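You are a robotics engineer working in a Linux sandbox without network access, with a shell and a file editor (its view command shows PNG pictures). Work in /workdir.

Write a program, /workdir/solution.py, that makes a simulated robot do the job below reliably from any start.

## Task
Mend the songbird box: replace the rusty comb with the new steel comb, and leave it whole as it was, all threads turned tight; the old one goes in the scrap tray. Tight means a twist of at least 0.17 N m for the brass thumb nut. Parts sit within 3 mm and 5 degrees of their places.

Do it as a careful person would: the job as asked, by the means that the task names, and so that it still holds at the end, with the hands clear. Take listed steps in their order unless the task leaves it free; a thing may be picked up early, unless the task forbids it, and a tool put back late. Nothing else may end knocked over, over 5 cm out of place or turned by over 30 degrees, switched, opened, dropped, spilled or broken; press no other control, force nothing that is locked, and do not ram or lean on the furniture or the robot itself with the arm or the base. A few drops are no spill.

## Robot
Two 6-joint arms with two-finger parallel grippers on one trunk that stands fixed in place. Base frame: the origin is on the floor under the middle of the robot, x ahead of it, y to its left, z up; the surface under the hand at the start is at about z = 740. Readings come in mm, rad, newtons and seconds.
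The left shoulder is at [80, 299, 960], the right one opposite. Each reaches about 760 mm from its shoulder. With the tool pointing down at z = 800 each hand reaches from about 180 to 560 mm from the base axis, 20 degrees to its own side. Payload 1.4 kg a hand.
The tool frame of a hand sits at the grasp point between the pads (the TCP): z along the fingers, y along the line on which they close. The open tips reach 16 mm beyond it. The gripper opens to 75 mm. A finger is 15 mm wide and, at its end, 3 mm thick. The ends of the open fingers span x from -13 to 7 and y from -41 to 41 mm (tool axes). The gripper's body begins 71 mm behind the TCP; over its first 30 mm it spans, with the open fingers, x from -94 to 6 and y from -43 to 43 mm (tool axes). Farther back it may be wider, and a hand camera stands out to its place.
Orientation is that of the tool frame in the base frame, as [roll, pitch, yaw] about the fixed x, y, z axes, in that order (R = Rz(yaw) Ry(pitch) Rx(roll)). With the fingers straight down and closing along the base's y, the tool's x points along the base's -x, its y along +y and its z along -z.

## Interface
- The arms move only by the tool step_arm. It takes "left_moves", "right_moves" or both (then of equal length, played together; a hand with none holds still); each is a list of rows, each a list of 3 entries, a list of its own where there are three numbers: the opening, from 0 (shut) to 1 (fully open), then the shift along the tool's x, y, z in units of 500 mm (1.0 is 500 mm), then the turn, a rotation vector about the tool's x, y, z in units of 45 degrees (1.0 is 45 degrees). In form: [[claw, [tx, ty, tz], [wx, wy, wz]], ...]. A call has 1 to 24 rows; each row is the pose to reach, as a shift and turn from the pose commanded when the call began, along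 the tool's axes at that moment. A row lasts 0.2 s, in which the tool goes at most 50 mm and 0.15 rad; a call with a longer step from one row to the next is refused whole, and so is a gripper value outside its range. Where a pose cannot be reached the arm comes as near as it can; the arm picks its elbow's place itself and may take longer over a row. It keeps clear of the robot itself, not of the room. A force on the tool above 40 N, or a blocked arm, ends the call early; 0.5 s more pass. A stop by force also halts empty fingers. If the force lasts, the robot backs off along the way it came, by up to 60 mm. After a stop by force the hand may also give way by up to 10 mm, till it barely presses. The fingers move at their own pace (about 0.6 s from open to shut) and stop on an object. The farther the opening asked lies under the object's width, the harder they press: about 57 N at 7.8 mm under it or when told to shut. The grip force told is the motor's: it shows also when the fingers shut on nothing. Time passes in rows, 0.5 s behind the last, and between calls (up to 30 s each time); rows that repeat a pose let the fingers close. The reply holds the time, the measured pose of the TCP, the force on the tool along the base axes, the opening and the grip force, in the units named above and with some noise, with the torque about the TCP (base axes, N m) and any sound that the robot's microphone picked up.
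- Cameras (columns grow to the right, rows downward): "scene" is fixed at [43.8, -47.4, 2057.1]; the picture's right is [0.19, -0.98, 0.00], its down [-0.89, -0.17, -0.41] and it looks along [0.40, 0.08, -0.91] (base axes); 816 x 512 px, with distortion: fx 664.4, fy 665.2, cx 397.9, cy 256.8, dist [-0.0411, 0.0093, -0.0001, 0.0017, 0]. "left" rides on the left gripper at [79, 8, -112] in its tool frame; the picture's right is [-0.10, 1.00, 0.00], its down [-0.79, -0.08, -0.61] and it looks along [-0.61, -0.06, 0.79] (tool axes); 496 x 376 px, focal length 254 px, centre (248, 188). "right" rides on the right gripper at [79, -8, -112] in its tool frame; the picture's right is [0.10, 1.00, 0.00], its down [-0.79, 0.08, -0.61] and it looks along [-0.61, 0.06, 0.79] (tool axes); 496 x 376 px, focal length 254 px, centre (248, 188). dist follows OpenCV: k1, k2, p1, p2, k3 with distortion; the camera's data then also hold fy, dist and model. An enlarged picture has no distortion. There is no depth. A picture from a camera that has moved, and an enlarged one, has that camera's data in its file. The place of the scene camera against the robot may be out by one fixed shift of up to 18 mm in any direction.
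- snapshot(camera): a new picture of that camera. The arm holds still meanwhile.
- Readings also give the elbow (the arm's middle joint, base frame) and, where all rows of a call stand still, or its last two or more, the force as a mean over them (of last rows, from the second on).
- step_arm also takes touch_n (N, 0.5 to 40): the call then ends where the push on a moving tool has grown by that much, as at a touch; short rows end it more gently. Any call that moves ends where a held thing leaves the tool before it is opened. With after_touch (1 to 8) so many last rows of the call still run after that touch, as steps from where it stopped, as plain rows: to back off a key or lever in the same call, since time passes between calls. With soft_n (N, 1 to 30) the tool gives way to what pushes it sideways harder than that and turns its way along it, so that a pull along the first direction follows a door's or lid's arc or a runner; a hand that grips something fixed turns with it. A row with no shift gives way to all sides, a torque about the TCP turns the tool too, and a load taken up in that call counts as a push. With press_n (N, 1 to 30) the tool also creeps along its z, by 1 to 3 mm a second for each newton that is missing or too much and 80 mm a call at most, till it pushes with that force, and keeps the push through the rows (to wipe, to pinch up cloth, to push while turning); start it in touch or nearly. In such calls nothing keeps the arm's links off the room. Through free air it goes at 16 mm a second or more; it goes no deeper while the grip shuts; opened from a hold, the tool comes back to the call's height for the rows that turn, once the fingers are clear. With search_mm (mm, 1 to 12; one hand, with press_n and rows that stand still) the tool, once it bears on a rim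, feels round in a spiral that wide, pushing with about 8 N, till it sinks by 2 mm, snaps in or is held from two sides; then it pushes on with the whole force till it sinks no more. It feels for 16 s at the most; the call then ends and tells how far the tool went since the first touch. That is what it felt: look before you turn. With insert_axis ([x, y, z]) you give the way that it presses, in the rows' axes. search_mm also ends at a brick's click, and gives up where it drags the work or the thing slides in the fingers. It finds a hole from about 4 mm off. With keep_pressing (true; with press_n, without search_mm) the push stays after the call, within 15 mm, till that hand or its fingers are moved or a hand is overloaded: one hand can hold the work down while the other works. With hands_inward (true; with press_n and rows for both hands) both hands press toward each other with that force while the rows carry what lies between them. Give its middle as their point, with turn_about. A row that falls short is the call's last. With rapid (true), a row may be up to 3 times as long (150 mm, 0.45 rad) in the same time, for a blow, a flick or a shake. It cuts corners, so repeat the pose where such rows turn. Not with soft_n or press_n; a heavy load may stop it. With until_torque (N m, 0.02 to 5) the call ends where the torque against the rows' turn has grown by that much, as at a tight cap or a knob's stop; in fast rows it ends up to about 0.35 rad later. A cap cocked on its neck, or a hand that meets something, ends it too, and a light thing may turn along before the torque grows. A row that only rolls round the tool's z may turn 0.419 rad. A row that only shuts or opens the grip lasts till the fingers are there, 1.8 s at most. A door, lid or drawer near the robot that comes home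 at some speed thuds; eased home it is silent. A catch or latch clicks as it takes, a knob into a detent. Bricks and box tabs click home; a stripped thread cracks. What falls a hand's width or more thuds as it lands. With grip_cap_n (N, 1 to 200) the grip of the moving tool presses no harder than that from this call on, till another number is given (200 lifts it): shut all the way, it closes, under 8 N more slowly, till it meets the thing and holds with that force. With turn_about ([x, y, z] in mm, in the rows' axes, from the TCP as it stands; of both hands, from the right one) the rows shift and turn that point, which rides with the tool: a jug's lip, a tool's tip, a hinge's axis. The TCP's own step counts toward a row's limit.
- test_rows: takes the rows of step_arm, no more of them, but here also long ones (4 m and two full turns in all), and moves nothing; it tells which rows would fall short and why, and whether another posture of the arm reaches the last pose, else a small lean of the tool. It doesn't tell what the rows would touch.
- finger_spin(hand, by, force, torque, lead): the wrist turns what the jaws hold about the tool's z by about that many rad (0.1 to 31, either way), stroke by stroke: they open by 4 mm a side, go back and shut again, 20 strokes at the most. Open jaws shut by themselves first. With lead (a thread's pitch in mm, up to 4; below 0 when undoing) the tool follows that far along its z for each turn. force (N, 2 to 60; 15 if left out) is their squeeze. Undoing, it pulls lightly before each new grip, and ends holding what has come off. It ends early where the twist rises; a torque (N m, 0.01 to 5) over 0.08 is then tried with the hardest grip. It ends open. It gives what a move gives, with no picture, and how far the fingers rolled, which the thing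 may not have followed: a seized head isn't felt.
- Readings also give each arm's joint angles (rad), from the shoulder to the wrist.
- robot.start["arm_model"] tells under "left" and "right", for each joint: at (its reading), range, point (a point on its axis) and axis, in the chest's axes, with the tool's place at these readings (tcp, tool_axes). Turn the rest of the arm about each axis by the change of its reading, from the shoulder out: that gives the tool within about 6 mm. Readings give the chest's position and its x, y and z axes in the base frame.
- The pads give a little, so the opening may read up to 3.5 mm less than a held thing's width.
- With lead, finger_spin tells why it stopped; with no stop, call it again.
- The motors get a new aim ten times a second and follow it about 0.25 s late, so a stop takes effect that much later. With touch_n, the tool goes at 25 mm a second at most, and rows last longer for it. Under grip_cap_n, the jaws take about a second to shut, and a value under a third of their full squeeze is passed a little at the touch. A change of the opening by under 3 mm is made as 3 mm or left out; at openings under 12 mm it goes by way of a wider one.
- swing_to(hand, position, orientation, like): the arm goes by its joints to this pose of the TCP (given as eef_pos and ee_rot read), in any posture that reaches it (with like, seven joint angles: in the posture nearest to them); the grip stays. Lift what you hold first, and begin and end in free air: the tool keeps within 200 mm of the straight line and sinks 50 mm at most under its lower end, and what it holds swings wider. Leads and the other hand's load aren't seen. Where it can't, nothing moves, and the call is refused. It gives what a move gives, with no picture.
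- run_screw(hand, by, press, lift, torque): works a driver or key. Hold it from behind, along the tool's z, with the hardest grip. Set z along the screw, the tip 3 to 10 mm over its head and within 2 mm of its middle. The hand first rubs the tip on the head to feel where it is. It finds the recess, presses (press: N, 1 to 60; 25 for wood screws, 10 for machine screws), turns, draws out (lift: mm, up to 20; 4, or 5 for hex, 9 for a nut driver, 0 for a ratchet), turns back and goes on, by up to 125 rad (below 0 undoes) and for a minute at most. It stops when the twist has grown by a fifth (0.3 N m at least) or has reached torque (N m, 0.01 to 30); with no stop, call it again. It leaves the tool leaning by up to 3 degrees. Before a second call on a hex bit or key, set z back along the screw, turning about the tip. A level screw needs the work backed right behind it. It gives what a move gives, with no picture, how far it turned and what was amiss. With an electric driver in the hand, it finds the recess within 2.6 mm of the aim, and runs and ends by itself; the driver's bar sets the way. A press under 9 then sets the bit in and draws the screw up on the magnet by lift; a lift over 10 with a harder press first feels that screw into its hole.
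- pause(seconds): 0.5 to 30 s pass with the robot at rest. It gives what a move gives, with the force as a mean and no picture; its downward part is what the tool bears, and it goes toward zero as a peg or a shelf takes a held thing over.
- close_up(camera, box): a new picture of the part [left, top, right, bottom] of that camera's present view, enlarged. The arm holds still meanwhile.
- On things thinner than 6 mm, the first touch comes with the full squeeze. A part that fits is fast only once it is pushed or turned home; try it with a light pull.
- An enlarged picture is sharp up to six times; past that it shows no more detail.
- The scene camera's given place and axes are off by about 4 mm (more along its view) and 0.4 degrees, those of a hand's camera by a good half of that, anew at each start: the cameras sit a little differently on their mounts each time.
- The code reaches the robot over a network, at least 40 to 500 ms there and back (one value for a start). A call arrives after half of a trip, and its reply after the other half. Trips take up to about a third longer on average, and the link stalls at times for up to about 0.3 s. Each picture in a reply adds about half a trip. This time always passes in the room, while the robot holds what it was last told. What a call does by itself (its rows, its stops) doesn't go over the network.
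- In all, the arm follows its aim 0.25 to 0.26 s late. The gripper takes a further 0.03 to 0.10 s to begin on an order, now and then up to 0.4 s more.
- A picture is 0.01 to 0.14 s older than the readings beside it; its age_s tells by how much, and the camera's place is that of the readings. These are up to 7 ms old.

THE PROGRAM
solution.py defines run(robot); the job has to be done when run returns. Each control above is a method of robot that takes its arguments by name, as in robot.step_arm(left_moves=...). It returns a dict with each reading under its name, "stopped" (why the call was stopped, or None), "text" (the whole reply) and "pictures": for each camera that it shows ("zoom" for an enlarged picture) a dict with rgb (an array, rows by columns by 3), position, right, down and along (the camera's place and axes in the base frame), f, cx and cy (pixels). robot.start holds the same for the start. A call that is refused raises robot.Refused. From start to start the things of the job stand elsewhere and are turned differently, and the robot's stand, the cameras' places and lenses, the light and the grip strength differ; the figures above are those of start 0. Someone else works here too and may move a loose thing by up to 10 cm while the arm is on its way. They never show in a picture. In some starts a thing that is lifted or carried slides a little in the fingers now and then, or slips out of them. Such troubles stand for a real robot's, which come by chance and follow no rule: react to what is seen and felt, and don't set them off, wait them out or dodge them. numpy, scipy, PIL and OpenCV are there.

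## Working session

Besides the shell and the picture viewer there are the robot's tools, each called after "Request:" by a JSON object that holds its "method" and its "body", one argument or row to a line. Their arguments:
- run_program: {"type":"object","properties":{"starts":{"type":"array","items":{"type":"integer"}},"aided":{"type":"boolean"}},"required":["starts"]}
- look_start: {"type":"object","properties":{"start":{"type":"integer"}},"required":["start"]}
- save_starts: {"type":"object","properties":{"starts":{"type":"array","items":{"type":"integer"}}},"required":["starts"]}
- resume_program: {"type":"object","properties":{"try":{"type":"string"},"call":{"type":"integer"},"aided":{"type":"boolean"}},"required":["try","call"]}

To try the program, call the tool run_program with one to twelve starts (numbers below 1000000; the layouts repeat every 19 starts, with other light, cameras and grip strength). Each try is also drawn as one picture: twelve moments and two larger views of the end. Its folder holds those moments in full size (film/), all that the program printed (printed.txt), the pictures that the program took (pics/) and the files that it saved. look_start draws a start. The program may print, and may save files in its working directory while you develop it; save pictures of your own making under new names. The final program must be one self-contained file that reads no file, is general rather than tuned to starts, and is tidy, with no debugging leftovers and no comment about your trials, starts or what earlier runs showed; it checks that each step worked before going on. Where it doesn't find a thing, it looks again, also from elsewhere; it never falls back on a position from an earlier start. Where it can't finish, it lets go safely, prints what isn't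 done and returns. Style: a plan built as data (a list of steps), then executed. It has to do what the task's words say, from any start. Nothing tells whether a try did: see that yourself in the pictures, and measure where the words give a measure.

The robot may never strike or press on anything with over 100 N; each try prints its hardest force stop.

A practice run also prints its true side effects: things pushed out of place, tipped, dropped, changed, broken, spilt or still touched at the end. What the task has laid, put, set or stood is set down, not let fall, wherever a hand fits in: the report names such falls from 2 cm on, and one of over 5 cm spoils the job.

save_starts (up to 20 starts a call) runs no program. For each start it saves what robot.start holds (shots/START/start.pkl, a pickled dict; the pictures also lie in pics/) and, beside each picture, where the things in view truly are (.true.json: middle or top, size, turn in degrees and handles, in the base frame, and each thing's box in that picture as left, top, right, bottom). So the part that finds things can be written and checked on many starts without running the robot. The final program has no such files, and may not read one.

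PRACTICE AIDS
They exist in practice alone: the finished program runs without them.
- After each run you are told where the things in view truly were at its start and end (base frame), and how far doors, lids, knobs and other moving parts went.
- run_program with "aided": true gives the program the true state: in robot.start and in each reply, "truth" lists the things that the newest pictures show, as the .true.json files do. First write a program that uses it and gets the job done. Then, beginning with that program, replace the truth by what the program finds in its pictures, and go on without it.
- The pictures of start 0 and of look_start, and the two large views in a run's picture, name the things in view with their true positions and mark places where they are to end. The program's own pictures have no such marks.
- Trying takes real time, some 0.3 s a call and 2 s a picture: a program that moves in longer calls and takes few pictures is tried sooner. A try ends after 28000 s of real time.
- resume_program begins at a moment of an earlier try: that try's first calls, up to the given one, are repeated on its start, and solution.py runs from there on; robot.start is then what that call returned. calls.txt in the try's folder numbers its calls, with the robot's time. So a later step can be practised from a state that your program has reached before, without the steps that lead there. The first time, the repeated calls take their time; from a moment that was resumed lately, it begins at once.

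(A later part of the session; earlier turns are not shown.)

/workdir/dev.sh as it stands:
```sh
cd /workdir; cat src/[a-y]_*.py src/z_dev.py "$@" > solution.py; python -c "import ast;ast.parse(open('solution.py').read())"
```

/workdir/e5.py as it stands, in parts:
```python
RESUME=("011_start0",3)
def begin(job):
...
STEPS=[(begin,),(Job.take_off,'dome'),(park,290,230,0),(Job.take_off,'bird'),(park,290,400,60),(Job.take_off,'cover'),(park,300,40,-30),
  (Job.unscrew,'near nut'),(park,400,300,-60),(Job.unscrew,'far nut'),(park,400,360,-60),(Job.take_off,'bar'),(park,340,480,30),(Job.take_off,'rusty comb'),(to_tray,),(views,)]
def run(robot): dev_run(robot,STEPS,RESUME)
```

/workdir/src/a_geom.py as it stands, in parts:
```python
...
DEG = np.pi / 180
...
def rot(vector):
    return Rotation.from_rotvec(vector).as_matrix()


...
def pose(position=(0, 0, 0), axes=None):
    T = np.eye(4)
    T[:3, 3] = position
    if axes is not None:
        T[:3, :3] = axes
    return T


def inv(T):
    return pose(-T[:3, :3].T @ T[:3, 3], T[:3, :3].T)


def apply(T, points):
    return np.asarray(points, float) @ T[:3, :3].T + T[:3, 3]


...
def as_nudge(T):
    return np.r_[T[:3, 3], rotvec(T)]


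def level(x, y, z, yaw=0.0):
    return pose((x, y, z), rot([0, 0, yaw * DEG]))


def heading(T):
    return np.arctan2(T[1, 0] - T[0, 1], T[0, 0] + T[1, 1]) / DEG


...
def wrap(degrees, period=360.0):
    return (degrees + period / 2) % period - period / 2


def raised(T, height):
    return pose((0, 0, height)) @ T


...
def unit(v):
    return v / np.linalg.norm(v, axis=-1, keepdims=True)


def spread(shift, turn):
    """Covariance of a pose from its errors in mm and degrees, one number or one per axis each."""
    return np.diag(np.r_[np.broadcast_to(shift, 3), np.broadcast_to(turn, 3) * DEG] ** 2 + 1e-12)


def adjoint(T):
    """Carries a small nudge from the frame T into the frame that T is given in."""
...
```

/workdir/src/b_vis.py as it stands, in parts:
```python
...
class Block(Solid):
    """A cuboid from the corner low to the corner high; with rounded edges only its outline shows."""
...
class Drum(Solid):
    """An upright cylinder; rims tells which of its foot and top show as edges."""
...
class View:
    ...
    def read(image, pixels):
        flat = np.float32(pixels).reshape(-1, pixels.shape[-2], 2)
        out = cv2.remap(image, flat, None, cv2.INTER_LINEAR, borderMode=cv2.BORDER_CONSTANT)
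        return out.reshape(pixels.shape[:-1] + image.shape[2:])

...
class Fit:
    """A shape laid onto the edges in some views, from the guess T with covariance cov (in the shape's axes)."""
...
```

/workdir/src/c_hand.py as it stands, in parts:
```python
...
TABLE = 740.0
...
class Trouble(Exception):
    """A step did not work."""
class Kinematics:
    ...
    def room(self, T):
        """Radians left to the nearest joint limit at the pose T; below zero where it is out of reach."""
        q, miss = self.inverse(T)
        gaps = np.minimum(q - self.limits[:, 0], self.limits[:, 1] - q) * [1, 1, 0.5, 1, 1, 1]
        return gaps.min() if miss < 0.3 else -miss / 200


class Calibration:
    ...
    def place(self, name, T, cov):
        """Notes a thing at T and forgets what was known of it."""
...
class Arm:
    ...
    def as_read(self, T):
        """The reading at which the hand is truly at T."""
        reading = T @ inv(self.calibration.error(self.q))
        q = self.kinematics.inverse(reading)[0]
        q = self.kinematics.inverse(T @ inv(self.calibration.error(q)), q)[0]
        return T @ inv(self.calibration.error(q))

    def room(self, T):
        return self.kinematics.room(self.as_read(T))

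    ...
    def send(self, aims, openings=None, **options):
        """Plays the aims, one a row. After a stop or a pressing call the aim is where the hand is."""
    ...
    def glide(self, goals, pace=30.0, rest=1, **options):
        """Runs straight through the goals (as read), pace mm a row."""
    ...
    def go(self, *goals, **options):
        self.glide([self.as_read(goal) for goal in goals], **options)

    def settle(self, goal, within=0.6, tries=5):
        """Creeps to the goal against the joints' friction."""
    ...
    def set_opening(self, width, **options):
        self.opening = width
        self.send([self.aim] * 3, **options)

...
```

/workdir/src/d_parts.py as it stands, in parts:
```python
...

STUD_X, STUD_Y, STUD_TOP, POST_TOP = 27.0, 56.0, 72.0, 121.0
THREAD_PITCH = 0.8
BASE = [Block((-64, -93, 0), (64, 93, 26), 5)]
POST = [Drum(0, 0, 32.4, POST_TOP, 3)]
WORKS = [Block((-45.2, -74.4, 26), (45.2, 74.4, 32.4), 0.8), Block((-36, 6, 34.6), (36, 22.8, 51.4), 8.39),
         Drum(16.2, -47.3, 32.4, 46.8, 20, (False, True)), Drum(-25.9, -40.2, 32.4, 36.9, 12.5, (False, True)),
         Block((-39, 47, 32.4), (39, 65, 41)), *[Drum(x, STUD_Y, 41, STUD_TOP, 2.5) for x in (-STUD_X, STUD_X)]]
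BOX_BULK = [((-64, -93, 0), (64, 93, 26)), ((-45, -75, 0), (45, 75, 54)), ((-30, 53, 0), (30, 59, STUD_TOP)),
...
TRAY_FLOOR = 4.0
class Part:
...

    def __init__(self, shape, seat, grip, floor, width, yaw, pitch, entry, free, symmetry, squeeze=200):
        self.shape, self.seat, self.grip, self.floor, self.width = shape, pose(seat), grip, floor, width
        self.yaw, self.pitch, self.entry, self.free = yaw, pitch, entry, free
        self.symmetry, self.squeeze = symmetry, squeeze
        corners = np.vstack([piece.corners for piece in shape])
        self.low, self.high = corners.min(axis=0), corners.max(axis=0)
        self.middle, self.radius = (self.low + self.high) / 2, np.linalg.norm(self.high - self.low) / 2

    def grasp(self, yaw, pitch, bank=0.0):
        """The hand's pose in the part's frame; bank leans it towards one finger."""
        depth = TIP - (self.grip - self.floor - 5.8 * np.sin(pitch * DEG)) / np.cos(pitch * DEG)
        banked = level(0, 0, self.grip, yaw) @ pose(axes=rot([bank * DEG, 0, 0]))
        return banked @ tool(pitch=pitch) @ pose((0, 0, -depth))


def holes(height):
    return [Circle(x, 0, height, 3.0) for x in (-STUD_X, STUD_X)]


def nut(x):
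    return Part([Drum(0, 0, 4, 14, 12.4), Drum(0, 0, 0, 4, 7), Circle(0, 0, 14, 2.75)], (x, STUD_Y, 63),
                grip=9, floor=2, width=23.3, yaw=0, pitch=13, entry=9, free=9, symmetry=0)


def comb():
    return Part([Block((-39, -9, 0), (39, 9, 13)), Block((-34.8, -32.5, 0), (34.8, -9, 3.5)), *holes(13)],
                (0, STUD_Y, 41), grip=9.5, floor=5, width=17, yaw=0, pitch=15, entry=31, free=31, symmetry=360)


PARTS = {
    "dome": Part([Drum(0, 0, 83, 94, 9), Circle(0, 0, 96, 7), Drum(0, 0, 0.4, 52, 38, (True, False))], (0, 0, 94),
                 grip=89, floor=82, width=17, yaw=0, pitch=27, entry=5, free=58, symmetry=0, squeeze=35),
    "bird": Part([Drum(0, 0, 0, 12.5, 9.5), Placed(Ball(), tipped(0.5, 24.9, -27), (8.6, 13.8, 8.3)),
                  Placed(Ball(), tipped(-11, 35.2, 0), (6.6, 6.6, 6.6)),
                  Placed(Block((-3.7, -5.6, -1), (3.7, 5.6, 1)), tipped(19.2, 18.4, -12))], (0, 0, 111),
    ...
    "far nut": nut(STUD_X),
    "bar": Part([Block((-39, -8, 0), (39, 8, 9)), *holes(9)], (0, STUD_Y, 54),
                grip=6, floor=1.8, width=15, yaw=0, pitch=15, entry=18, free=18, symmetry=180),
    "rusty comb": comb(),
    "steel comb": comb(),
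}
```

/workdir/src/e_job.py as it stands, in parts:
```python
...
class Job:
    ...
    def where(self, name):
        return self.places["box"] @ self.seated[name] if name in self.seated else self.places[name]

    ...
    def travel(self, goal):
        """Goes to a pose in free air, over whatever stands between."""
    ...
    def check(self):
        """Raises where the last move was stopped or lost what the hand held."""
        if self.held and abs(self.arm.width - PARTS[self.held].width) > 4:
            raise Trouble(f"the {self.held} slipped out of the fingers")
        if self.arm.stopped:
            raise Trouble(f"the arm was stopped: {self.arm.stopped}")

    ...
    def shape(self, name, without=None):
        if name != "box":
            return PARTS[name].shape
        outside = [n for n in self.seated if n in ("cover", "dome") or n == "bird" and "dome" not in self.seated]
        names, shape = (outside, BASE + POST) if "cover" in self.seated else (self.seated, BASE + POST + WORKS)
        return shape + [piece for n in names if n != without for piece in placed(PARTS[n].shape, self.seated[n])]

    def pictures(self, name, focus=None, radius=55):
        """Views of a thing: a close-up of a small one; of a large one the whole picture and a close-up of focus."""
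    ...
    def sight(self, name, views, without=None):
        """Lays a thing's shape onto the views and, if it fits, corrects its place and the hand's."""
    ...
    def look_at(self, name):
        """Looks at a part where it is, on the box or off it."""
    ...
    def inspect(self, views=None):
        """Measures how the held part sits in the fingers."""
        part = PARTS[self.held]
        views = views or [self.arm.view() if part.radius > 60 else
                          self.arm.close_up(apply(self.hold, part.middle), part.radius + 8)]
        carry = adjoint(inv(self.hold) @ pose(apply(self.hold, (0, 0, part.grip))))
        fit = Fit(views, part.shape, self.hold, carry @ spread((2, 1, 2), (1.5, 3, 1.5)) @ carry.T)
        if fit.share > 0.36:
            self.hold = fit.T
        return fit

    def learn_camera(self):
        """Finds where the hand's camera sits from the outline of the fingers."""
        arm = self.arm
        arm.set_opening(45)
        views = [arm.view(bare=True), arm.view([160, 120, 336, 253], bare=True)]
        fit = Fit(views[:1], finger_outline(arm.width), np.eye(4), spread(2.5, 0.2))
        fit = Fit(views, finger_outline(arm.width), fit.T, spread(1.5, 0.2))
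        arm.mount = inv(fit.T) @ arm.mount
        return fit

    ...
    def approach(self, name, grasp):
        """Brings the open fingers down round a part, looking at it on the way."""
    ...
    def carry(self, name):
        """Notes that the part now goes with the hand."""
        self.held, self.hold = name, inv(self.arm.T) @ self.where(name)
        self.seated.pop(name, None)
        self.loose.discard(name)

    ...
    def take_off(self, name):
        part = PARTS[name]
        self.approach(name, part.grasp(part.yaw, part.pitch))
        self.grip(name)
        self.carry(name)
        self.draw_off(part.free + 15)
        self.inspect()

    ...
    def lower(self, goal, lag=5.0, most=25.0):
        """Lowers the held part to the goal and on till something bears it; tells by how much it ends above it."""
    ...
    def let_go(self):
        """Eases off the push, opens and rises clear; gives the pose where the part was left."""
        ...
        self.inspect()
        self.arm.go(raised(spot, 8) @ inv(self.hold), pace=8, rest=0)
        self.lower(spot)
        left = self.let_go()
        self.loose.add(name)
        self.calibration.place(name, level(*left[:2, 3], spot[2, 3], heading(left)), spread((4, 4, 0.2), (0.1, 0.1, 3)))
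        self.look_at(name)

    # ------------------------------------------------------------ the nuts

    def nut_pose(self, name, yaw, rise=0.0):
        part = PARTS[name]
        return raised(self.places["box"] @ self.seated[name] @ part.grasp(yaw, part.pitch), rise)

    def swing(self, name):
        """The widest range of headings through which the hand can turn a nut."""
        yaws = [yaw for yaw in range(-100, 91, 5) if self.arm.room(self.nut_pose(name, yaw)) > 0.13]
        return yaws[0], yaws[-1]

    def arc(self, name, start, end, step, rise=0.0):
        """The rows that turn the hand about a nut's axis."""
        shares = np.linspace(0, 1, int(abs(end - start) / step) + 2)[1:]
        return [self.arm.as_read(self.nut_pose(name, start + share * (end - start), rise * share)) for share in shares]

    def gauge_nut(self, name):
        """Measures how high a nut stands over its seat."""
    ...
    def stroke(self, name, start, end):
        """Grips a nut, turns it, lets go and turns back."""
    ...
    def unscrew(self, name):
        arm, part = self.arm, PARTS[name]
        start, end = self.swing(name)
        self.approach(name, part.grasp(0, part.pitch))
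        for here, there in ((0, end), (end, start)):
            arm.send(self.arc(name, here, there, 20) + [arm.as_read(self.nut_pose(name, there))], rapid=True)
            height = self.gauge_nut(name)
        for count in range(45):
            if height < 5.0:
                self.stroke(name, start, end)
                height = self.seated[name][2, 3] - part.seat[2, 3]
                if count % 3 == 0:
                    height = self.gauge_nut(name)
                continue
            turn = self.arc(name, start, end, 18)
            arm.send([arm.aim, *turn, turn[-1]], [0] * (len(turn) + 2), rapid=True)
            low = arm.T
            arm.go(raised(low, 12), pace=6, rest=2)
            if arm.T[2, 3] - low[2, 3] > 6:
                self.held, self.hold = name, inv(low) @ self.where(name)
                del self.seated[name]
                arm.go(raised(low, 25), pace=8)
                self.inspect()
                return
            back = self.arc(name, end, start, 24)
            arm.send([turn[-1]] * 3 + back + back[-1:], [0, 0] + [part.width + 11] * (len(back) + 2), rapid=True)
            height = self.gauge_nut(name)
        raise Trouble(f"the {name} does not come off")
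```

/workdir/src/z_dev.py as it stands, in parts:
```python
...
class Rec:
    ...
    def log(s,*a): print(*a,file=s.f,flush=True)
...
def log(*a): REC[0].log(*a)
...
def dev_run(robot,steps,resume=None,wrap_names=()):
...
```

View /workdir/runs/012_start0/film.png

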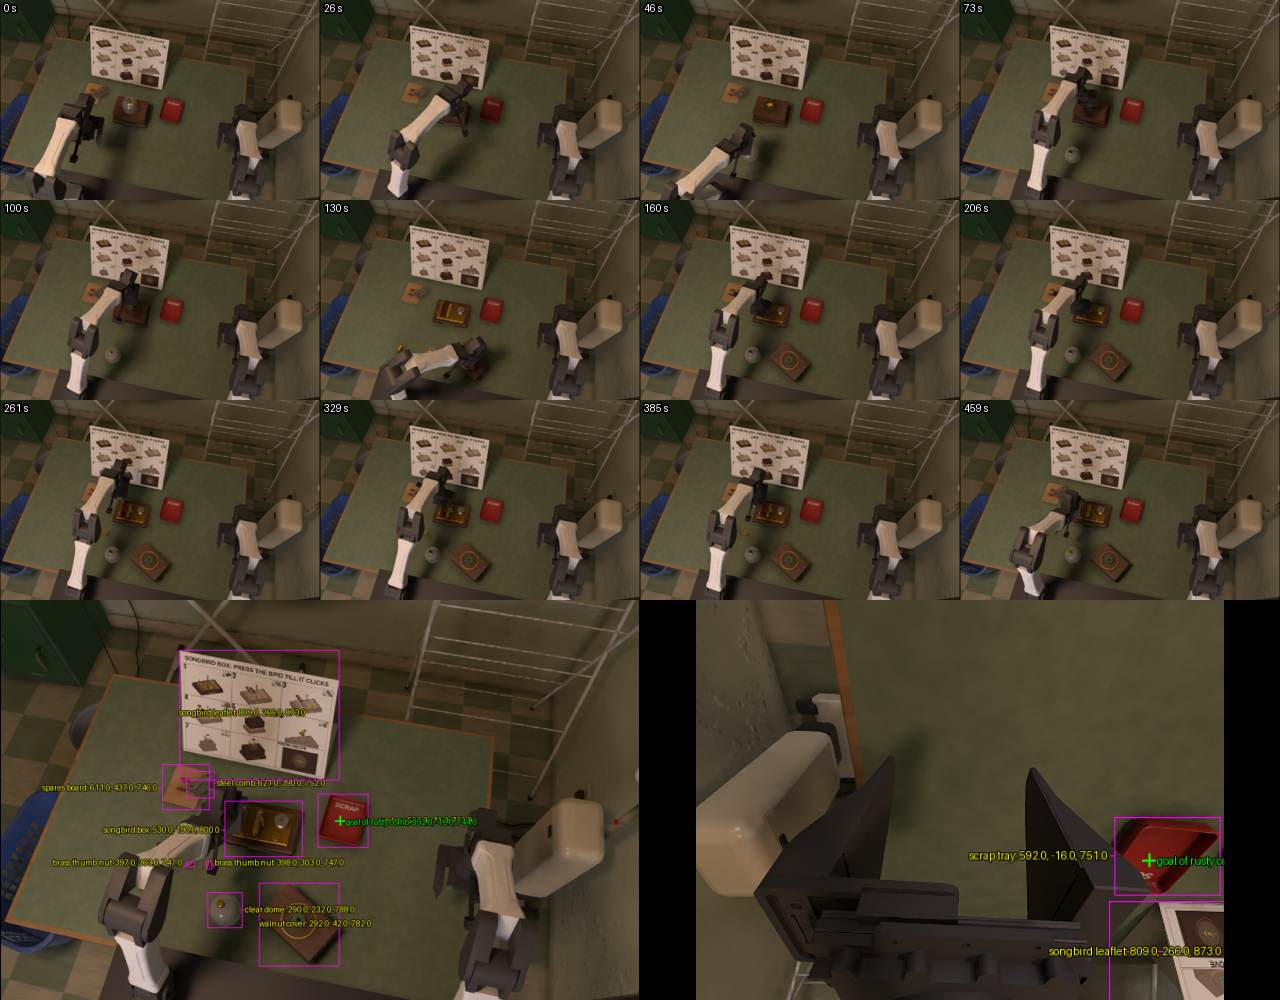

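```bash
cd /workdir
python - <<'EOF'
s=open('src/d_parts.py').read()
s=s.replace("27.0, 56.0, 72.0, 121.0","27.0, 56.0, 73.5, 121.0")
s=s.replace("""WORKS = [Block((-45.2, -74.4, 26), (45.2, 74.4, 32.4), 0.8), Block((-36, 6, 34.6), (36, 22.8, 51.4), 8.39),
         Drum(16.2, -47.3, 32.4, 46.8, 20, (False, True)), Drum(-25.9, -40.2, 32.4, 36.9, 12.5, (False, True)),
         Block((-39, 47, 32.4), (39, 65, 41)), *[Drum(x, STUD_Y, 41, STUD_TOP, 2.5) for x in (-STUD_X, STUD_X)]]""",
"""WORKS = [Block((-45.5, -74.7, 26), (45.5, 74.7, 33), 0.8), Block((-36, 5.6, 33.8), (36, 22.5, 50.7), 8.44),
         Drum(16.2, -47.3, 33, 46.8, 20, (False, True)), Drum(-26, -40, 33, 36.7, 13, (False, True)),
         Block((-38.8, 47, 33), (38.8, 65, 41)), *[Drum(x, STUD_Y, 41, 72.4, 2.55) for x in (-STUD_X, STUD_X)]]""")
s=s.replace("Drum(0, 0, 32.4, POST_TOP, 3)","Drum(0, 0, 33, POST_TOP, 3)").replace("height, 3.0)","height, 3.3)")
s=s.replace("symmetry, squeeze=200):","symmetry, squeeze=200, along=0):").replace("self.symmetry, self.squeeze = symmetry, squeeze","self.symmetry, self.squeeze, self.along = symmetry, squeeze, along")
s=s.replace("def grasp(self, yaw, pitch, bank=0.0):","def grasp(self, yaw, pitch, bank=0.0, along=0.0):").replace("level(0, 0, self.grip, yaw) @ pose(axes=rot([bank * DEG, 0, 0]))","level(0, 0, self.grip, yaw) @ pose((along, 0, 0), rot([bank * DEG, 0, 0]))")
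s=s.replace("def comb():","def comb(pitch, along):").replace("yaw=0, pitch=15, entry=31, free=31, symmetry=360)","yaw=0, pitch=pitch, entry=32.5, free=32.5,\n                symmetry=360, along=along)")
s=s.replace('"rusty comb": comb()','"rusty comb": comb(pitch=36, along=-20)').replace('"steel comb": comb()','"steel comb": comb(pitch=15, along=0)')
s=s.replace("entry=18, free=18","entry=19.5, free=19.5").replace("entry=9, free=9","entry=10.5, free=10.5")
s=s.replace("Block((-39, -8, 0), (39, 8, 9))","Block((-38.7, -8, 0), (38.7, 8, 9))").replace("Block((-34.8, -32.5, 0), (34.8, -9, 3.5))","Block((-34.9, -32.4, 0.5), (34.9, -9, 3.4))")
open('src/d_parts.py','w').write(s)

s=open('src/e_job.py').read()
a=s.index("        carry = adjoint(inv(self.hold)"); b=s.index("    def learn_camera")
s=s[:a]+'''        carry = adjoint(inv(self.hold) @ pose((0, 0, 10)))
        fit, slid = (Fit(views, part.shape, self.hold, carry @ cov @ carry.T)
                     for cov in (spread((0.8, 0.5, 0.8), 0.35), spread((4, 1, 4), (1.5, 7, 1.5))))
        if slid.score > fit.score + 0.06 * slid.count:
            fit = slid
        if fit.share > 0.36:
            self.hold = fit.T
        return fit

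'''+s[b:]
s=s.replace('''        self.held, self.hold = name, inv(self.arm.T) @ self.where(name)
''','''        part, hold = PARTS[name], inv(self.arm.T) @ self.where(name)
        pinch = apply(hold, (0, 0, part.grip))
        across = hold[:3, 1] if name.endswith(("comb", "bar")) else unit([0, 1, 0] - hold[1, 2] * hold[:3, 2])
        square = rot(np.cross(across, [0, np.sign(across[1]), 0]) / np.sinc(np.arccos(abs(across[1])) / np.pi))
        self.held, self.hold = name, pose(pinch * [1, 0, 1], square) @ pose(-pinch) @ hold
''')
s=s.replace("self.approach(name, part.grasp(part.yaw, part.pitch))","self.approach(name, part.grasp(part.yaw, part.pitch, along=part.along))")
s=s.replace('''    # ------------------------------------------------------------ the nuts
''','''    def scrap(self):
        """Lays the held part in the scrap tray, its far end raised only if the hand can't reach otherwise."""
        arm, part, tray = self.arm, PARTS[self.held], self.places["tray"]
        yaw = np.arctan2(*(tray[:2, 3] - arm.kinematics.points[0, :2])[::-1]) / DEG
        heel = pose((part.low[0], 0, 0))
        for tilt in range(0, 41, 4):
            spot = level(*tray[:2, 3], TABLE + TRAY_FLOOR, yaw) @ pose((0, -part.middle[1], 0))
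            spot = spot @ heel @ pose(axes=rot([0, -tilt * DEG, 0])) @ inv(heel)
            if min(arm.room(raised(spot, height) @ inv(self.hold)) for height in (0, 45)) > 0.01:
                break
        self.travel(raised(spot, 45) @ inv(self.hold))
        self.inspect()
        arm.go(raised(spot, 8) @ inv(self.hold), pace=8, rest=0)
        self.lower(spot)
        name, left = self.held, self.let_go()
        self.loose.add(name)
        self.calibration.place(name, level(*left[:2, 3], TABLE + TRAY_FLOOR, heading(left)), spread((4, 4, 1), (1, 1, 3)))
        self.look_at(name)

    # ------------------------------------------------------------ fitting parts on the box

    def height_over(self, seat):
        return (inv(self.places["box"] @ seat) @ self.arm.T @ self.hold)[2, 3]

    def hand_over(self, seat, height):
        return raised(self.places["box"] @ seat, height) @ inv(self.hold)

    def line_up(self, seat):
        """Measures the box and the held part in the same pictures."""
        part = PARTS[self.held]
        views = self.pictures("box", apply(seat, (0, 0, part.entry)), min(part.radius + 12, 60))
        self.inspect(views)
        if not self.sight("box", views).good:
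            raise Trouble("the box is not where it was")

    def thread_on(self, seat, depth):
        """Feels the held part onto what takes it, till it is no higher than depth over its seat."""
        arm, part = self.arm, PARTS[self.held]
        self.travel(self.hand_over(seat, part.free + 16))
        self.line_up(seat)
        for attempt in range(3):
            arm.go(self.hand_over(seat, part.entry + 4), pace=8)
            self.check()
            self.line_up(seat)
            arm.settle(self.hand_over(seat, part.entry + 2.5), within=0.7, tries=4)
            for radius in (0, 0, 1.5, 2.5, 3.5, 5):
                height = self.height_over(seat)
                if height < depth:
                    return
                goal = arm.as_read(self.hand_over(seat, min(height, part.entry) - 7))
                if radius:
                    arm.send([pose(radius * np.array([np.cos(a), np.sin(a), 0])) @ goal for a in np.arange(11) * 0.75] + [goal] * 2)
                else:
                    arm.glide([goal], pace=2.5, rest=2)
                self.check()
            if self.height_over(seat) < depth:
                return
        raise Trouble(f"the {self.held} does not go on")

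    def seat_for_held(self, yaw=None):
        """The held part's seat, turned as its symmetry allows so that the hand faces along yaw."""
        part = PARTS[self.held]
        facing = -inv(self.hold)[:3, 0]
        turn = (part.yaw if yaw is None else yaw) - np.arctan2(facing[1], facing[0]) / DEG
        return part.seat @ level(0, 0, 0, turn - wrap(turn, part.symmetry) if part.symmetry else turn)

    def put_on(self):
        name, part, seat = self.held, PARTS[self.held], self.seat_for_held()
        self.thread_on(seat, part.entry - 4)
        self.arm.go(self.hand_over(seat, 2), pace=5, rest=0)
        self.lower(self.places["box"] @ seat)
        self.let_go()
        self.seated[name] = seat
        self.gauge(name)

    def gauge(self, name):
        """Measures how a part on the box sits beside its seat."""
        part = PARTS[name]
        views = self.pictures("box", apply(self.seated[name], part.middle), min(part.radius + 12, 60))
        box = self.sight("box", views, without=name)
        return Fit(views, part.shape, box.T @ self.seated[name], spread((1, 1, 1.5), (0.5, 0.5, 3)), [(self.shape("box", name), box.T)])

    def click_on(self):
        arm, name, part, seat = self.arm, self.held, PARTS[self.held], self.seat_for_held()
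        self.thread_on(seat, part.entry - 3)
        for push in range(8, 90, 6):
            arm.go(self.hand_over(seat, -push), pace=3, rest=2)
            self.check()
            log("height", self.height_over(seat))
            if "click" in arm.text:
                break
        self.let_go()
        self.seated[name] = seat
        self.gauge(name)

    # ------------------------------------------------------------ the nuts
''')
s=s.replace("if height < 5.0:","if height < 4.2:")
s+='''
    def start_nut(self):
        """Sets the held nut on its stud and gives it its first turn."""
        arm, name, part = self.arm, self.held, PARTS[self.held]
        self.seated[name] = part.seat
        end, start = self.swing(name)
        del self.seated[name]
        seat = self.seat_for_held(start)
        self.thread_on(seat, 7.0)
        log("rests at", self.lower(self.places["box"] @ raised(seat, 4.5)) + 4.5)
        turn = [arm.as_read(self.hand_over(seat @ level(0, 0, 0, a), 0)) for a in np.linspace(0, end - start, 13)]
        arm.send(turn + turn[-1:], rapid=True)
        self.check()
        height = self.height_over(seat)
        log("after turn", height)
        self.held, self.seated[name] = None, raised(part.seat, height)
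        back = self.arc(name, end, start, 24)
        level_off = arm.as_read(self.nut_pose(name, end))
        arm.send([level_off] * 3 + back + back[-1:], [0, 0] + [part.width + 11] * (len(back) + 2), rapid=True)
        self.gauge_nut(name)

    def run_down(self, name):
        end, start = self.swing(name)
        for count in range(25):
            if self.gauge_nut(name) < 0.9:
                break
            self.stroke(name, start, end)
'''
open('src/e_job.py','w').write(s)

s=open('e5.py').read()
s=s.replace("(to_tray,),(views,)]","(Job.scrap,),\n  (see_comb,),(Job.pick_up,'steel comb'),(park,400,460,0),(Job.pick_up,'steel comb'),(Job.put_on,),(Job.pick_up,'bar'),(Job.put_on,),\n  (Job.pick_up,'far nut'),(Job.start_nut,),(Job.run_down,'far nut'),(probe,'far nut')]")
s=s.replace("STEPS=",'''def see_comb(job):
    t=job.robot.truth['steel comb']; job.loose.add('steel comb')
    job.calibration.place('steel comb',level(*t['centre'][:2],t['foot_top_z'][0],t['yaw']+90)@pose((0,11.7,0)),spread((2,2,1),(1,1,2)))
def probe(job,name):
    a=job.arm; end,start=job.swing(name)
    for k in range(4):
        a.set_opening(0)
        for y in range(start-20,end-1,-20):
            a.send(job.arc(name,y+20,y,5)+[a.as_read(job.nut_pose(name,y))]*3)
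            lag=as_nudge(inv(job.places['box']@job.seated[name]@PARTS[name].grasp(y,13))@a.T)[5]/DEG
            log('   yaw',y,'lag',round(lag,1),a.reply['left_ft_torque'])
            if abs(lag)>4 or abs(a.reply['left_ft_torque'][2])>0.25: break
        else:
            a.set_opening(34); a.send(job.arc(name,y,start,24)+[a.as_read(job.nut_pose(name,start))],rapid=True); job.gauge_nut(name); continue
        break
STEPS=''').replace('RESUME=("011_start0",3)','RESUME=("012_start0",13)').replace("dev_run(robot,STEPS,RESUME)","dev_run(robot,STEPS,RESUME,('gauge',))")
open('e5.py','w').write(s)
EOF
sh dev.sh e5.py
```

```text
(no output)
```

Request:
{"method": "resume_program", "body": {
  "try": "012_start0",
  "call": 216,
  "aided": true
}}

```text
start 0: the program ran to its end; ended at 718 s after 194 calls; force stops 0; side effects: wm nut1 is still touched; picture: runs/013_start0/film.png
truly, at the start (base frame, mm): songbird box middle [530.0, 190.0, 800.0], turned -90.0 degrees; steel comb middle [621.0, 390.0, 752.0], turned -130.0 degrees; walnut cover middle [530.0, 190.0, 808.0], turned -90.0 degrees; clear dome middle [530.0, 190.0, 882.0], turned -90.0 degrees; yellow bird middle [530.0, 194.0, 871.0], turned -90.0 degrees; scrap tray top [592.0, -16.0, 744.0], turned -95.0 degrees; scrap tray middle [592.0, -16.0, 751.0], turned -95.0 degrees
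truly, at the end (base frame, mm): songbird box middle [530.0, 190.0, 800.0], turned -90.0 degrees; steel comb middle [530.0, 235.0, 787.0], turned -90.0 degrees; clamp bar middle [529.0, 245.0, 798.0], turned -90.0 degrees; walnut cover middle [292.0, 42.0, 782.0], turned -121.0 degrees; clear dome middle [290.0, 232.0, 788.0], turned -91.0 degrees; brass thumb nut middle [398.0, 303.0, 747.0], turned -19.0 degrees; brass thumb nut middle [557.0, 246.0, 810.0], turned -113.0 degrees; yellow bird middle [285.0, 406.0, 760.0], turned -29.0 degrees; rusty comb middle [584.0, -12.0, 750.0], turned -121.0 degrees; scrap tray top [592.0, -16.0, 744.0], turned -95.0 degrees; spares board middle [611.0, 437.0, 746.0], turned -94.0 degrees; songbird leaflet middle [809.0, 266.0, 873.0], turned -92.0 degrees; scrap tray middle [592.0, -16.0, 751.0], turned -95.0 degrees
```

```bash
cd /workdir; awk '/^== step (19|21|23|25)/{p=1} /^== step (20|22|24)/{p=0} {if(p||!/^#/)print}' runs/013_start0/dbg.txt | grep -v "sight box" | cut -c1-125 | sed 's/pic\[[^]]*\] //'
```

```text
== step 13 at call 216 real 0s: take_off ['rusty comb']
  inspect rusty comb fit3 share=0.72 n=312 d=[ 0.38  0.21  0.23 -0.07 -0.13  0.59]
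== step 14 at call 231 real 17s: scrap []
  inspect rusty comb fit4 share=0.67 n=314 d=[-0.01 -0.09 -0.01 -0.22 -0.07 -0.04]
  lower [] -> 0.887989556543971
  sight rusty comb fit5 share=0.63 n=386 d=[-0.08 -0.92  1.25 -0.18 -0.38 -0.17]
== step 15 at call 239 real 32s: see_comb []
== step 16 at call 239 real 32s: pick_up ['steel comb']
  sight steel comb fit6 share=0.80 n=415 d=[ 5.08  2.16 -1.39 -0.11  0.34 -0.44]
  sight steel comb fit7 share=0.80 n=470 d=[ 1.73  0.27  1.34  0.09 -0.13 -0.08]
  sight steel comb fit8 share=0.78 n=469 d=[ 0.74 -0.03 -0.09 -0.   -0.02 -0.08]
  inspect steel comb fit9 share=0.72 n=343 d=[ 0.32  0.17 -0.28  0.45 -0.01  0.19]
== step 17 at call 253 real 49s: park []
  inspect steel comb fit10 share=0.74 n=345 d=[ 0.03 -0.01  0.03  0.09 -0.02  0.02]
  lower [] -> -0.4042786484919816
  sight steel comb fit11 share=0.81 n=394 d=[-0.05 -0.63 -0.38  0.18 -0.1  -0.05]
== step 18 at call 262 real 66s: pick_up ['steel comb']
  sight steel comb fit12 share=0.69 n=469 d=[ 0.57 -0.06 -0.14  0.02 -0.13 -0.01]
  sight steel comb fit13 share=0.70 n=469 d=[-0.01  0.09  0.17 -0.01 -0.07  0.04]
  sight steel comb fit14 share=0.66 n=463 d=[-0.01  0.24 -0.12 -0.03 -0.03 -0.02]
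  inspect steel comb fit15 share=0.71 n=351 d=[ 0.79  0.12  0.07  0.14 -0.07 -0.05]
== step 19 at call 274 real 79s: put_on []
#275 17r  t=495 p=[527.2, 246.5, 846.1] F=[-0.4, -0.6, -0.6] Tz=-0.01 w=17.4 
  inspect steel comb fit16 share=0.70 n=509 d=[-0.18  0.01  0.18  0.01  0.01  0.07]
#278 3r  t=497 p=[526.1, 247.1, 835.5] F=[0.0, 0.5, -0.6] Tz=-0.02 w=17.4 
  inspect steel comb fit18 share=0.72 n=499 d=[-0.04  0.03  0.05  0.03  0.12 -0.06]
#281 2r  t=500 p=[527.2, 248.0, 833.7] F=[-5.0, 0.9, -1.0] Tz=0.05 w=17.4 
#282 2r  t=501 p=[528.0, 248.8, 831.2] F=[1.7, -0.5, -2.4] Tz=0.03 w=17.4 
#283 2r  t=502 p=[528.0, 248.5, 832.1] F=[2.5, -0.2, -2.3] Tz=-0.03 w=17.4 
#284 2r  t=503 p=[528.0, 248.3, 832.2] F=[0.5, -0.5, -2.3] Tz=0.0 w=17.4 
#285 9r  t=505 p=[527.6, 248.5, 824.3] F=[-0.1, -0.1, -0.3] Tz=0.05 w=17.4 
#286 5r  t=507 p=[527.4, 247.8, 802.4] F=[0.1, 0.3, -0.8] Tz=-0.01 w=17.4 
#287 5r  t=509 p=[527.8, 248.1, 799.9] F=[2.0, -0.4, 3.7] Tz=0.01 w=17.4 
  lower [] -> -0.8398629111311493
#288 3r  t=510 p=[527.8, 247.8, 800.1] F=[-0.1, -0.1, -0.4] Tz=-0.02 w=17.4 
#289 3r  t=511 p=[527.8, 247.9, 800.1] F=[0.4, 0.2, 0.1] Tz=0.03 w=28.5 
#290 4r  t=513 p=[527.5, 248.1, 816.5] F=[0.5, 1.5, -0.4] Tz=-0.02 w=28.5 
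  gauge steel comb fit21 share=0.78 n=606 d=[-0.17  0.79 -0.15 -0.45 -0.18  0.11]
== step 20 at call 292 real 110s: pick_up ['bar']
  sight bar fit22 share=0.78 n=319 d=[-1.33  0.66  0.13  0.02 -0.09  0.08]
  sight bar fit23 share=0.82 n=343 d=[-0.09 -0.    0.09  0.01 -0.12  0.1 ]
  sight bar fit24 share=0.83 n=349 d=[ 0.03 -0.2  -0.08  0.01 -0.06  0.01]
  inspect bar fit25 share=0.78 n=221 d=[ 1.47 -0.08 -1.25  0.25 -0.71  0.09]
== step 21 at call 303 real 127s: put_on []
#304 20r  t=533 p=[525.2, 248.6, 849.2] F=[-0.2, -0.8, -1.1] Tz=0.01 w=15.2 
  inspect bar fit26 share=0.73 n=380 d=[ 0.89 -0.02 -0.65  0.37 -1.43  0.28]
#307 3r  t=536 p=[524.3, 248.6, 835.6] F=[-0.9, -0.2, 0.3] Tz=0.03 w=15.2 
  inspect bar fit28 share=0.67 n=368 d=[ 0.03 -0.07 -0.21 -0.01  0.11 -0.1 ]
#310 2r  t=538 p=[525.4, 248.4, 835.5] F=[-1.0, 0.9, -1.3] Tz=-0.03 w=15.2 
#311 2r  t=539 p=[526.0, 247.3, 835.1] F=[2.3, 0.4, 0.0] Tz=-0.01 w=15.2 
#312 7r  t=541 p=[525.7, 248.1, 832.4] F=[-3.2, 0.6, 1.6] Tz=-0.01 w=15.2 
#313 3r  t=542 p=[525.8, 247.8, 832.3] F=[-3.9, 0.4, 2.0] Tz=0.02 w=15.2 
#314 13r  t=546 p=[526.9, 247.7, 822.2] F=[3.2, 0.5, -1.3] Tz=0.01 w=14.8 
#315 2r  t=547 p=[527.1, 247.5, 817.1] F=[0.1, -0.8, -0.8] Tz=0.02 w=14.8 
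#316 5r  t=548 p=[527.1, 247.6, 812.4] F=[-0.9, 0.4, 2.3] Tz=-0.01 w=14.8 
  lower [] -> -1.4388530970459215
#317 3r  t=550 p=[527.4, 247.9, 813.0] F=[5.7, -0.8, -0.6] Tz=-0.04 w=14.8 
#318 3r  t=551 p=[527.3, 247.9, 812.3] F=[1.2, 0.1, 0.3] Tz=-0.01 w=25.9 
#319 4r  t=553 p=[526.0, 247.8, 827.8] F=[5.1, -0.7, -1.2] Tz=0.01 w=25.9 
  gauge bar fit31 share=0.64 n=421 d=[-0.44  0.57 -0.52  0.03 -0.86 -0.25]
== step 22 at call 321 real 168s: pick_up ['far nut']
  sight far nut fit32 share=0.83 n=329 d=[-1.51  0.35  0.99  0.03  0.06  0.01]
  sight far nut fit33 share=0.83 n=359 d=[-0.21 -0.02 -0.   -0.03  0.07  0.  ]
  sight far nut fit34 share=0.84 n=367 d=[-0.12  0.02 -0.28 -0.02  0.09 -0.  ]
  inspect far nut fit35 share=0.89 n=218 d=[0.15 0.4  0.02 0.08 0.12 0.  ]
== step 23 at call 333 real 186s: start_nut []
  swing ['far nut'] -> (-100, 90)
#334 24r  t=576 p=[549.9, 239.1, 855.7] F=[-5.6, 1.0, -1.7] Tz=-0.02 w=23.7 
#335 2r  t=577 p=[550.6, 238.9, 849.3] F=[-7.3, 0.0, -1.2] Tz=-0.01 w=23.7 
  inspect far nut fit36 share=0.88 n=222 d=[ 0.25  0.37 -0.43 -0.01  0.01 -0.  ]
#338 3r  t=579 p=[551.5, 238.9, 837.4] F=[0.1, -0.4, 0.6] Tz=-0.04 w=23.7 
  inspect far nut fit38 share=0.85 n=250 d=[ 0.07  0.12 -0.16  0.01  0.01 -0.  ]
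#341 2r  t=581 p=[551.9, 239.2, 835.4] F=[-1.2, 1.5, 0.5] Tz=0.07 w=23.7 
#342 2r  t=582 p=[550.2, 239.2, 832.4] F=[-0.4, -0.2, -0.7] Tz=-0.05 w=23.7 
#343 2r  t=584 p=[551.9, 239.5, 833.9] F=[-2.2, 0.2, 0.8] Tz=0.02 w=23.7 
#344 6r  t=586 p=[551.8, 238.7, 825.5] F=[-1.2, 0.5, 0.0] Tz=-0.03 w=23.7 
#345 4r  t=587 p=[551.9, 239.0, 825.3] F=[1.5, -0.2, 2.4] Tz=-0.02 w=23.7 
  lower [] -> 0.028506746010975803
rests at 4.528506746010976
#346 14r  t=590 p=[562.9, 243.0, 825.2] F=[-0.5, 0.0, 1.0] Tz=0.04 w=23.7 
after turn 4.624266446339188
#347 12r  t=594 p=[551.3, 239.7, 827.5] F=[8.5, -1.4, 0.3] Tz=-0.05 w=34.4 
  gauge_nut ['far nut'] -> 4.088325167501495
== step 24 at call 349 real 224s: run_down ['far nut']
  swing ['far nut'] -> (-100, 90)
  gauge_nut ['far nut'] -> 4.167134110279626
  gauge_nut ['far nut'] -> 3.1162582943159443
  gauge_nut ['far nut'] -> 2.8699337046506734
  gauge_nut ['far nut'] -> 2.6877869924399675
  gauge_nut ['far nut'] -> 2.398123934001397
  gauge_nut ['far nut'] -> 1.9197792765296455
  gauge_nut ['far nut'] -> 1.5387057963730904
  gauge_nut ['far nut'] -> 1.216468871378865
  gauge_nut ['far nut'] -> 0.5761618516734224
== step 25 at call 375 real 302s: probe ['far nut']
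  swing ['far nut'] -> (-100, 90)
#376 3r  t=650 p=[552.2, 241.0, 823.8] F=[-0.8, -0.1, 0.0] Tz=-0.01 w=23.7 
#377 8r  t=652 p=[551.9, 242.7, 823.6] F=[0.4, -0.7, 0.6] Tz=0.06 w=23.7 
   yaw 70 lag -0.3 [0.03, 0.05, 0.06]
#378 8r  t=654 p=[552.0, 244.4, 823.4] F=[7.1, -1.4, 1.4] Tz=-0.03 w=23.7 
   yaw 50 lag -0.2 [0.05, 0.09, -0.03]
#379 8r  t=656 p=[552.8, 245.7, 823.4] F=[0.5, -0.4, 1.1] Tz=0.03 w=23.7 
   yaw 30 lag -0.1 [0.05, 0.09, 0.03]
#380 8r  t=659 p=[554.5, 246.8, 823.1] F=[-1.3, -0.1, 0.8] Tz=0.04 w=23.7 
   yaw 10 lag -0.4 [0.02, 0.05, 0.04]
#381 8r  t=661 p=[556.1, 246.9, 823.0] F=[2.5, -0.3, 1.7] Tz=0.03 w=23.7 
   yaw -10 lag -0.5 [-0.04, -0.03, 0.03]
#382 8r  t=664 p=[558.1, 246.9, 823.1] F=[2.3, -0.1, 1.3] Tz=0.02 w=23.7 
   yaw -30 lag -0.6 [-0.07, -0.04, 0.02]
#383 8r  t=666 p=[559.8, 246.0, 822.9] F=[1.0, -0.2, 0.8] Tz=0.01 w=23.7 
   yaw -50 lag -0.4 [-0.03, -0.11, 0.01]
#384 8r  t=668 p=[561.4, 245.0, 822.9] F=[-1.9, 0.4, 0.3] Tz=0.1 w=23.7 
   yaw -70 lag -0.6 [-0.05, 0.23, 0.1]
#385 8r  t=670 p=[562.2, 243.3, 822.6] F=[1.4, 0.1, 1.0] Tz=0.04 w=23.7 
   yaw -90 lag -0.8 [-0.05, 0.14, 0.04]
#386 3r  t=672 p=[561.0, 243.2, 820.3] F=[1.0, 0.2, -0.0] Tz=0.06 w=33.7 
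#387 9r  t=674 p=[551.4, 239.2, 823.5] F=[7.6, -1.2, 1.0] Tz=-0.02 w=33.7 
  gauge_nut ['far nut'] -> 1.0992899368549658
#390 3r  t=677 p=[552.1, 239.5, 822.6] F=[3.1, -0.7, 0.4] Tz=-0.01 w=23.7 
#391 8r  t=679 p=[551.4, 241.3, 822.6] F=[-0.8, -0.0, 0.1] Tz=0.01 w=23.7 
   yaw 70 lag -0.4 [-0.07, -0.15, 0.01]
#392 8r  t=682 p=[551.2, 243.2, 822.6] F=[2.7, -0.7, 0.8] Tz=0.01 w=23.7 
   yaw 50 lag -0.1 [0.01, 0.19, 0.01]
#393 8r  t=684 p=[551.5, 245.7, 822.4] F=[-2.4, 0.0, 0.4] Tz=0.01 w=23.7 
   yaw 30 lag -0.2 [-0.11, -0.02, 0.01]
#394 8r  t=686 p=[552.8, 246.7, 822.3] F=[1.0, -0.2, 1.1] Tz=0.03 w=23.7 
   yaw 10 lag -0.3 [0.01, 0.0, 0.03]
#395 8r  t=689 p=[555.0, 247.7, 822.2] F=[-2.6, 0.2, 0.6] Tz=0.03 w=23.7 
   yaw -10 lag -0.4 [0.1, 0.02, 0.03]
#396 8r  t=691 p=[556.6, 247.4, 822.2] F=[3.6, -0.2, 1.2] Tz=0.05 w=23.7 
   yaw -30 lag -0.7 [-0.13, 0.07, 0.05]
#397 8r  t=693 p=[558.9, 248.0, 822.0] F=[-1.7, 0.1, 0.4] Tz=0.03 w=23.7 
   yaw -50 lag -0.5 [-0.01, 0.13, 0.03]
#398 8r  t=696 p=[560.8, 246.4, 821.9] F=[-3.1, 0.4, -0.3] Tz=0.01 w=23.7 
   yaw -70 lag -0.4 [-0.01, 0.27, 0.01]
#399 8r  t=698 p=[562.2, 244.5, 822.0] F=[-5.0, 0.8, -0.1] Tz=0.03 w=23.7 
   yaw -90 lag -0.6 [0.04, 0.26, 0.03]
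#400 3r  t=699 p=[563.0, 243.1, 822.4] F=[0.1, 0.0, 0.1] Tz=0.04 w=33.7 
#401 9r  t=702 p=[552.3, 240.6, 824.5] F=[3.2, -0.1, 0.5] Tz=0.03 w=33.7 
  gauge_nut ['far nut'] -> 1.0807801133382213
#404 3r  t=704 p=[552.2, 240.3, 823.5] F=[2.6, -0.7, 0.4] Tz=-0.04 w=23.7 
#405 8r  t=707 p=[551.7, 242.2, 823.2] F=[0.7, -0.6, 1.2] Tz=0.06 w=23.7 
   yaw 70 lag -0.2 [-0.02, -0.1, 0.06]
#406 8r  t=709 p=[551.4, 244.0, 823.2] F=[2.1, -1.0, 1.4] Tz=0.0 w=23.7 
   yaw 50 lag -0.1 [0.02, 0.05, 0.0]
#407 8r  t=711 p=[552.0, 245.1, 823.0] F=[2.3, -0.5, 1.3] Tz=0.0 w=23.7 
   yaw 30 lag -0.1 [0.0, 0.1, 0.0]
#408 8r  t=714 p=[553.5, 246.8, 822.9] F=[1.0, -0.5, 1.2] Tz=0.07 w=23.7 
   yaw 10 lag -0.3 [0.03, 0.07, 0.07]
#409 8r  t=716 p=[555.1, 247.2, 823.0] F=[-2.6, -0.2, 0.3] Tz=0.12 w=23.7 
   yaw -10 lag -0.9 [0.04, 0.03, 0.12]
#410 8r  t=718 p=[557.4, 247.1, 822.5] F=[-2.1, -0.3, 0.2] Tz=0.27 w=23.7 
   yaw -30 lag -1.7 [0.1, -0.1, 0.27]
== step 26 at call 410 real 421s: end
```

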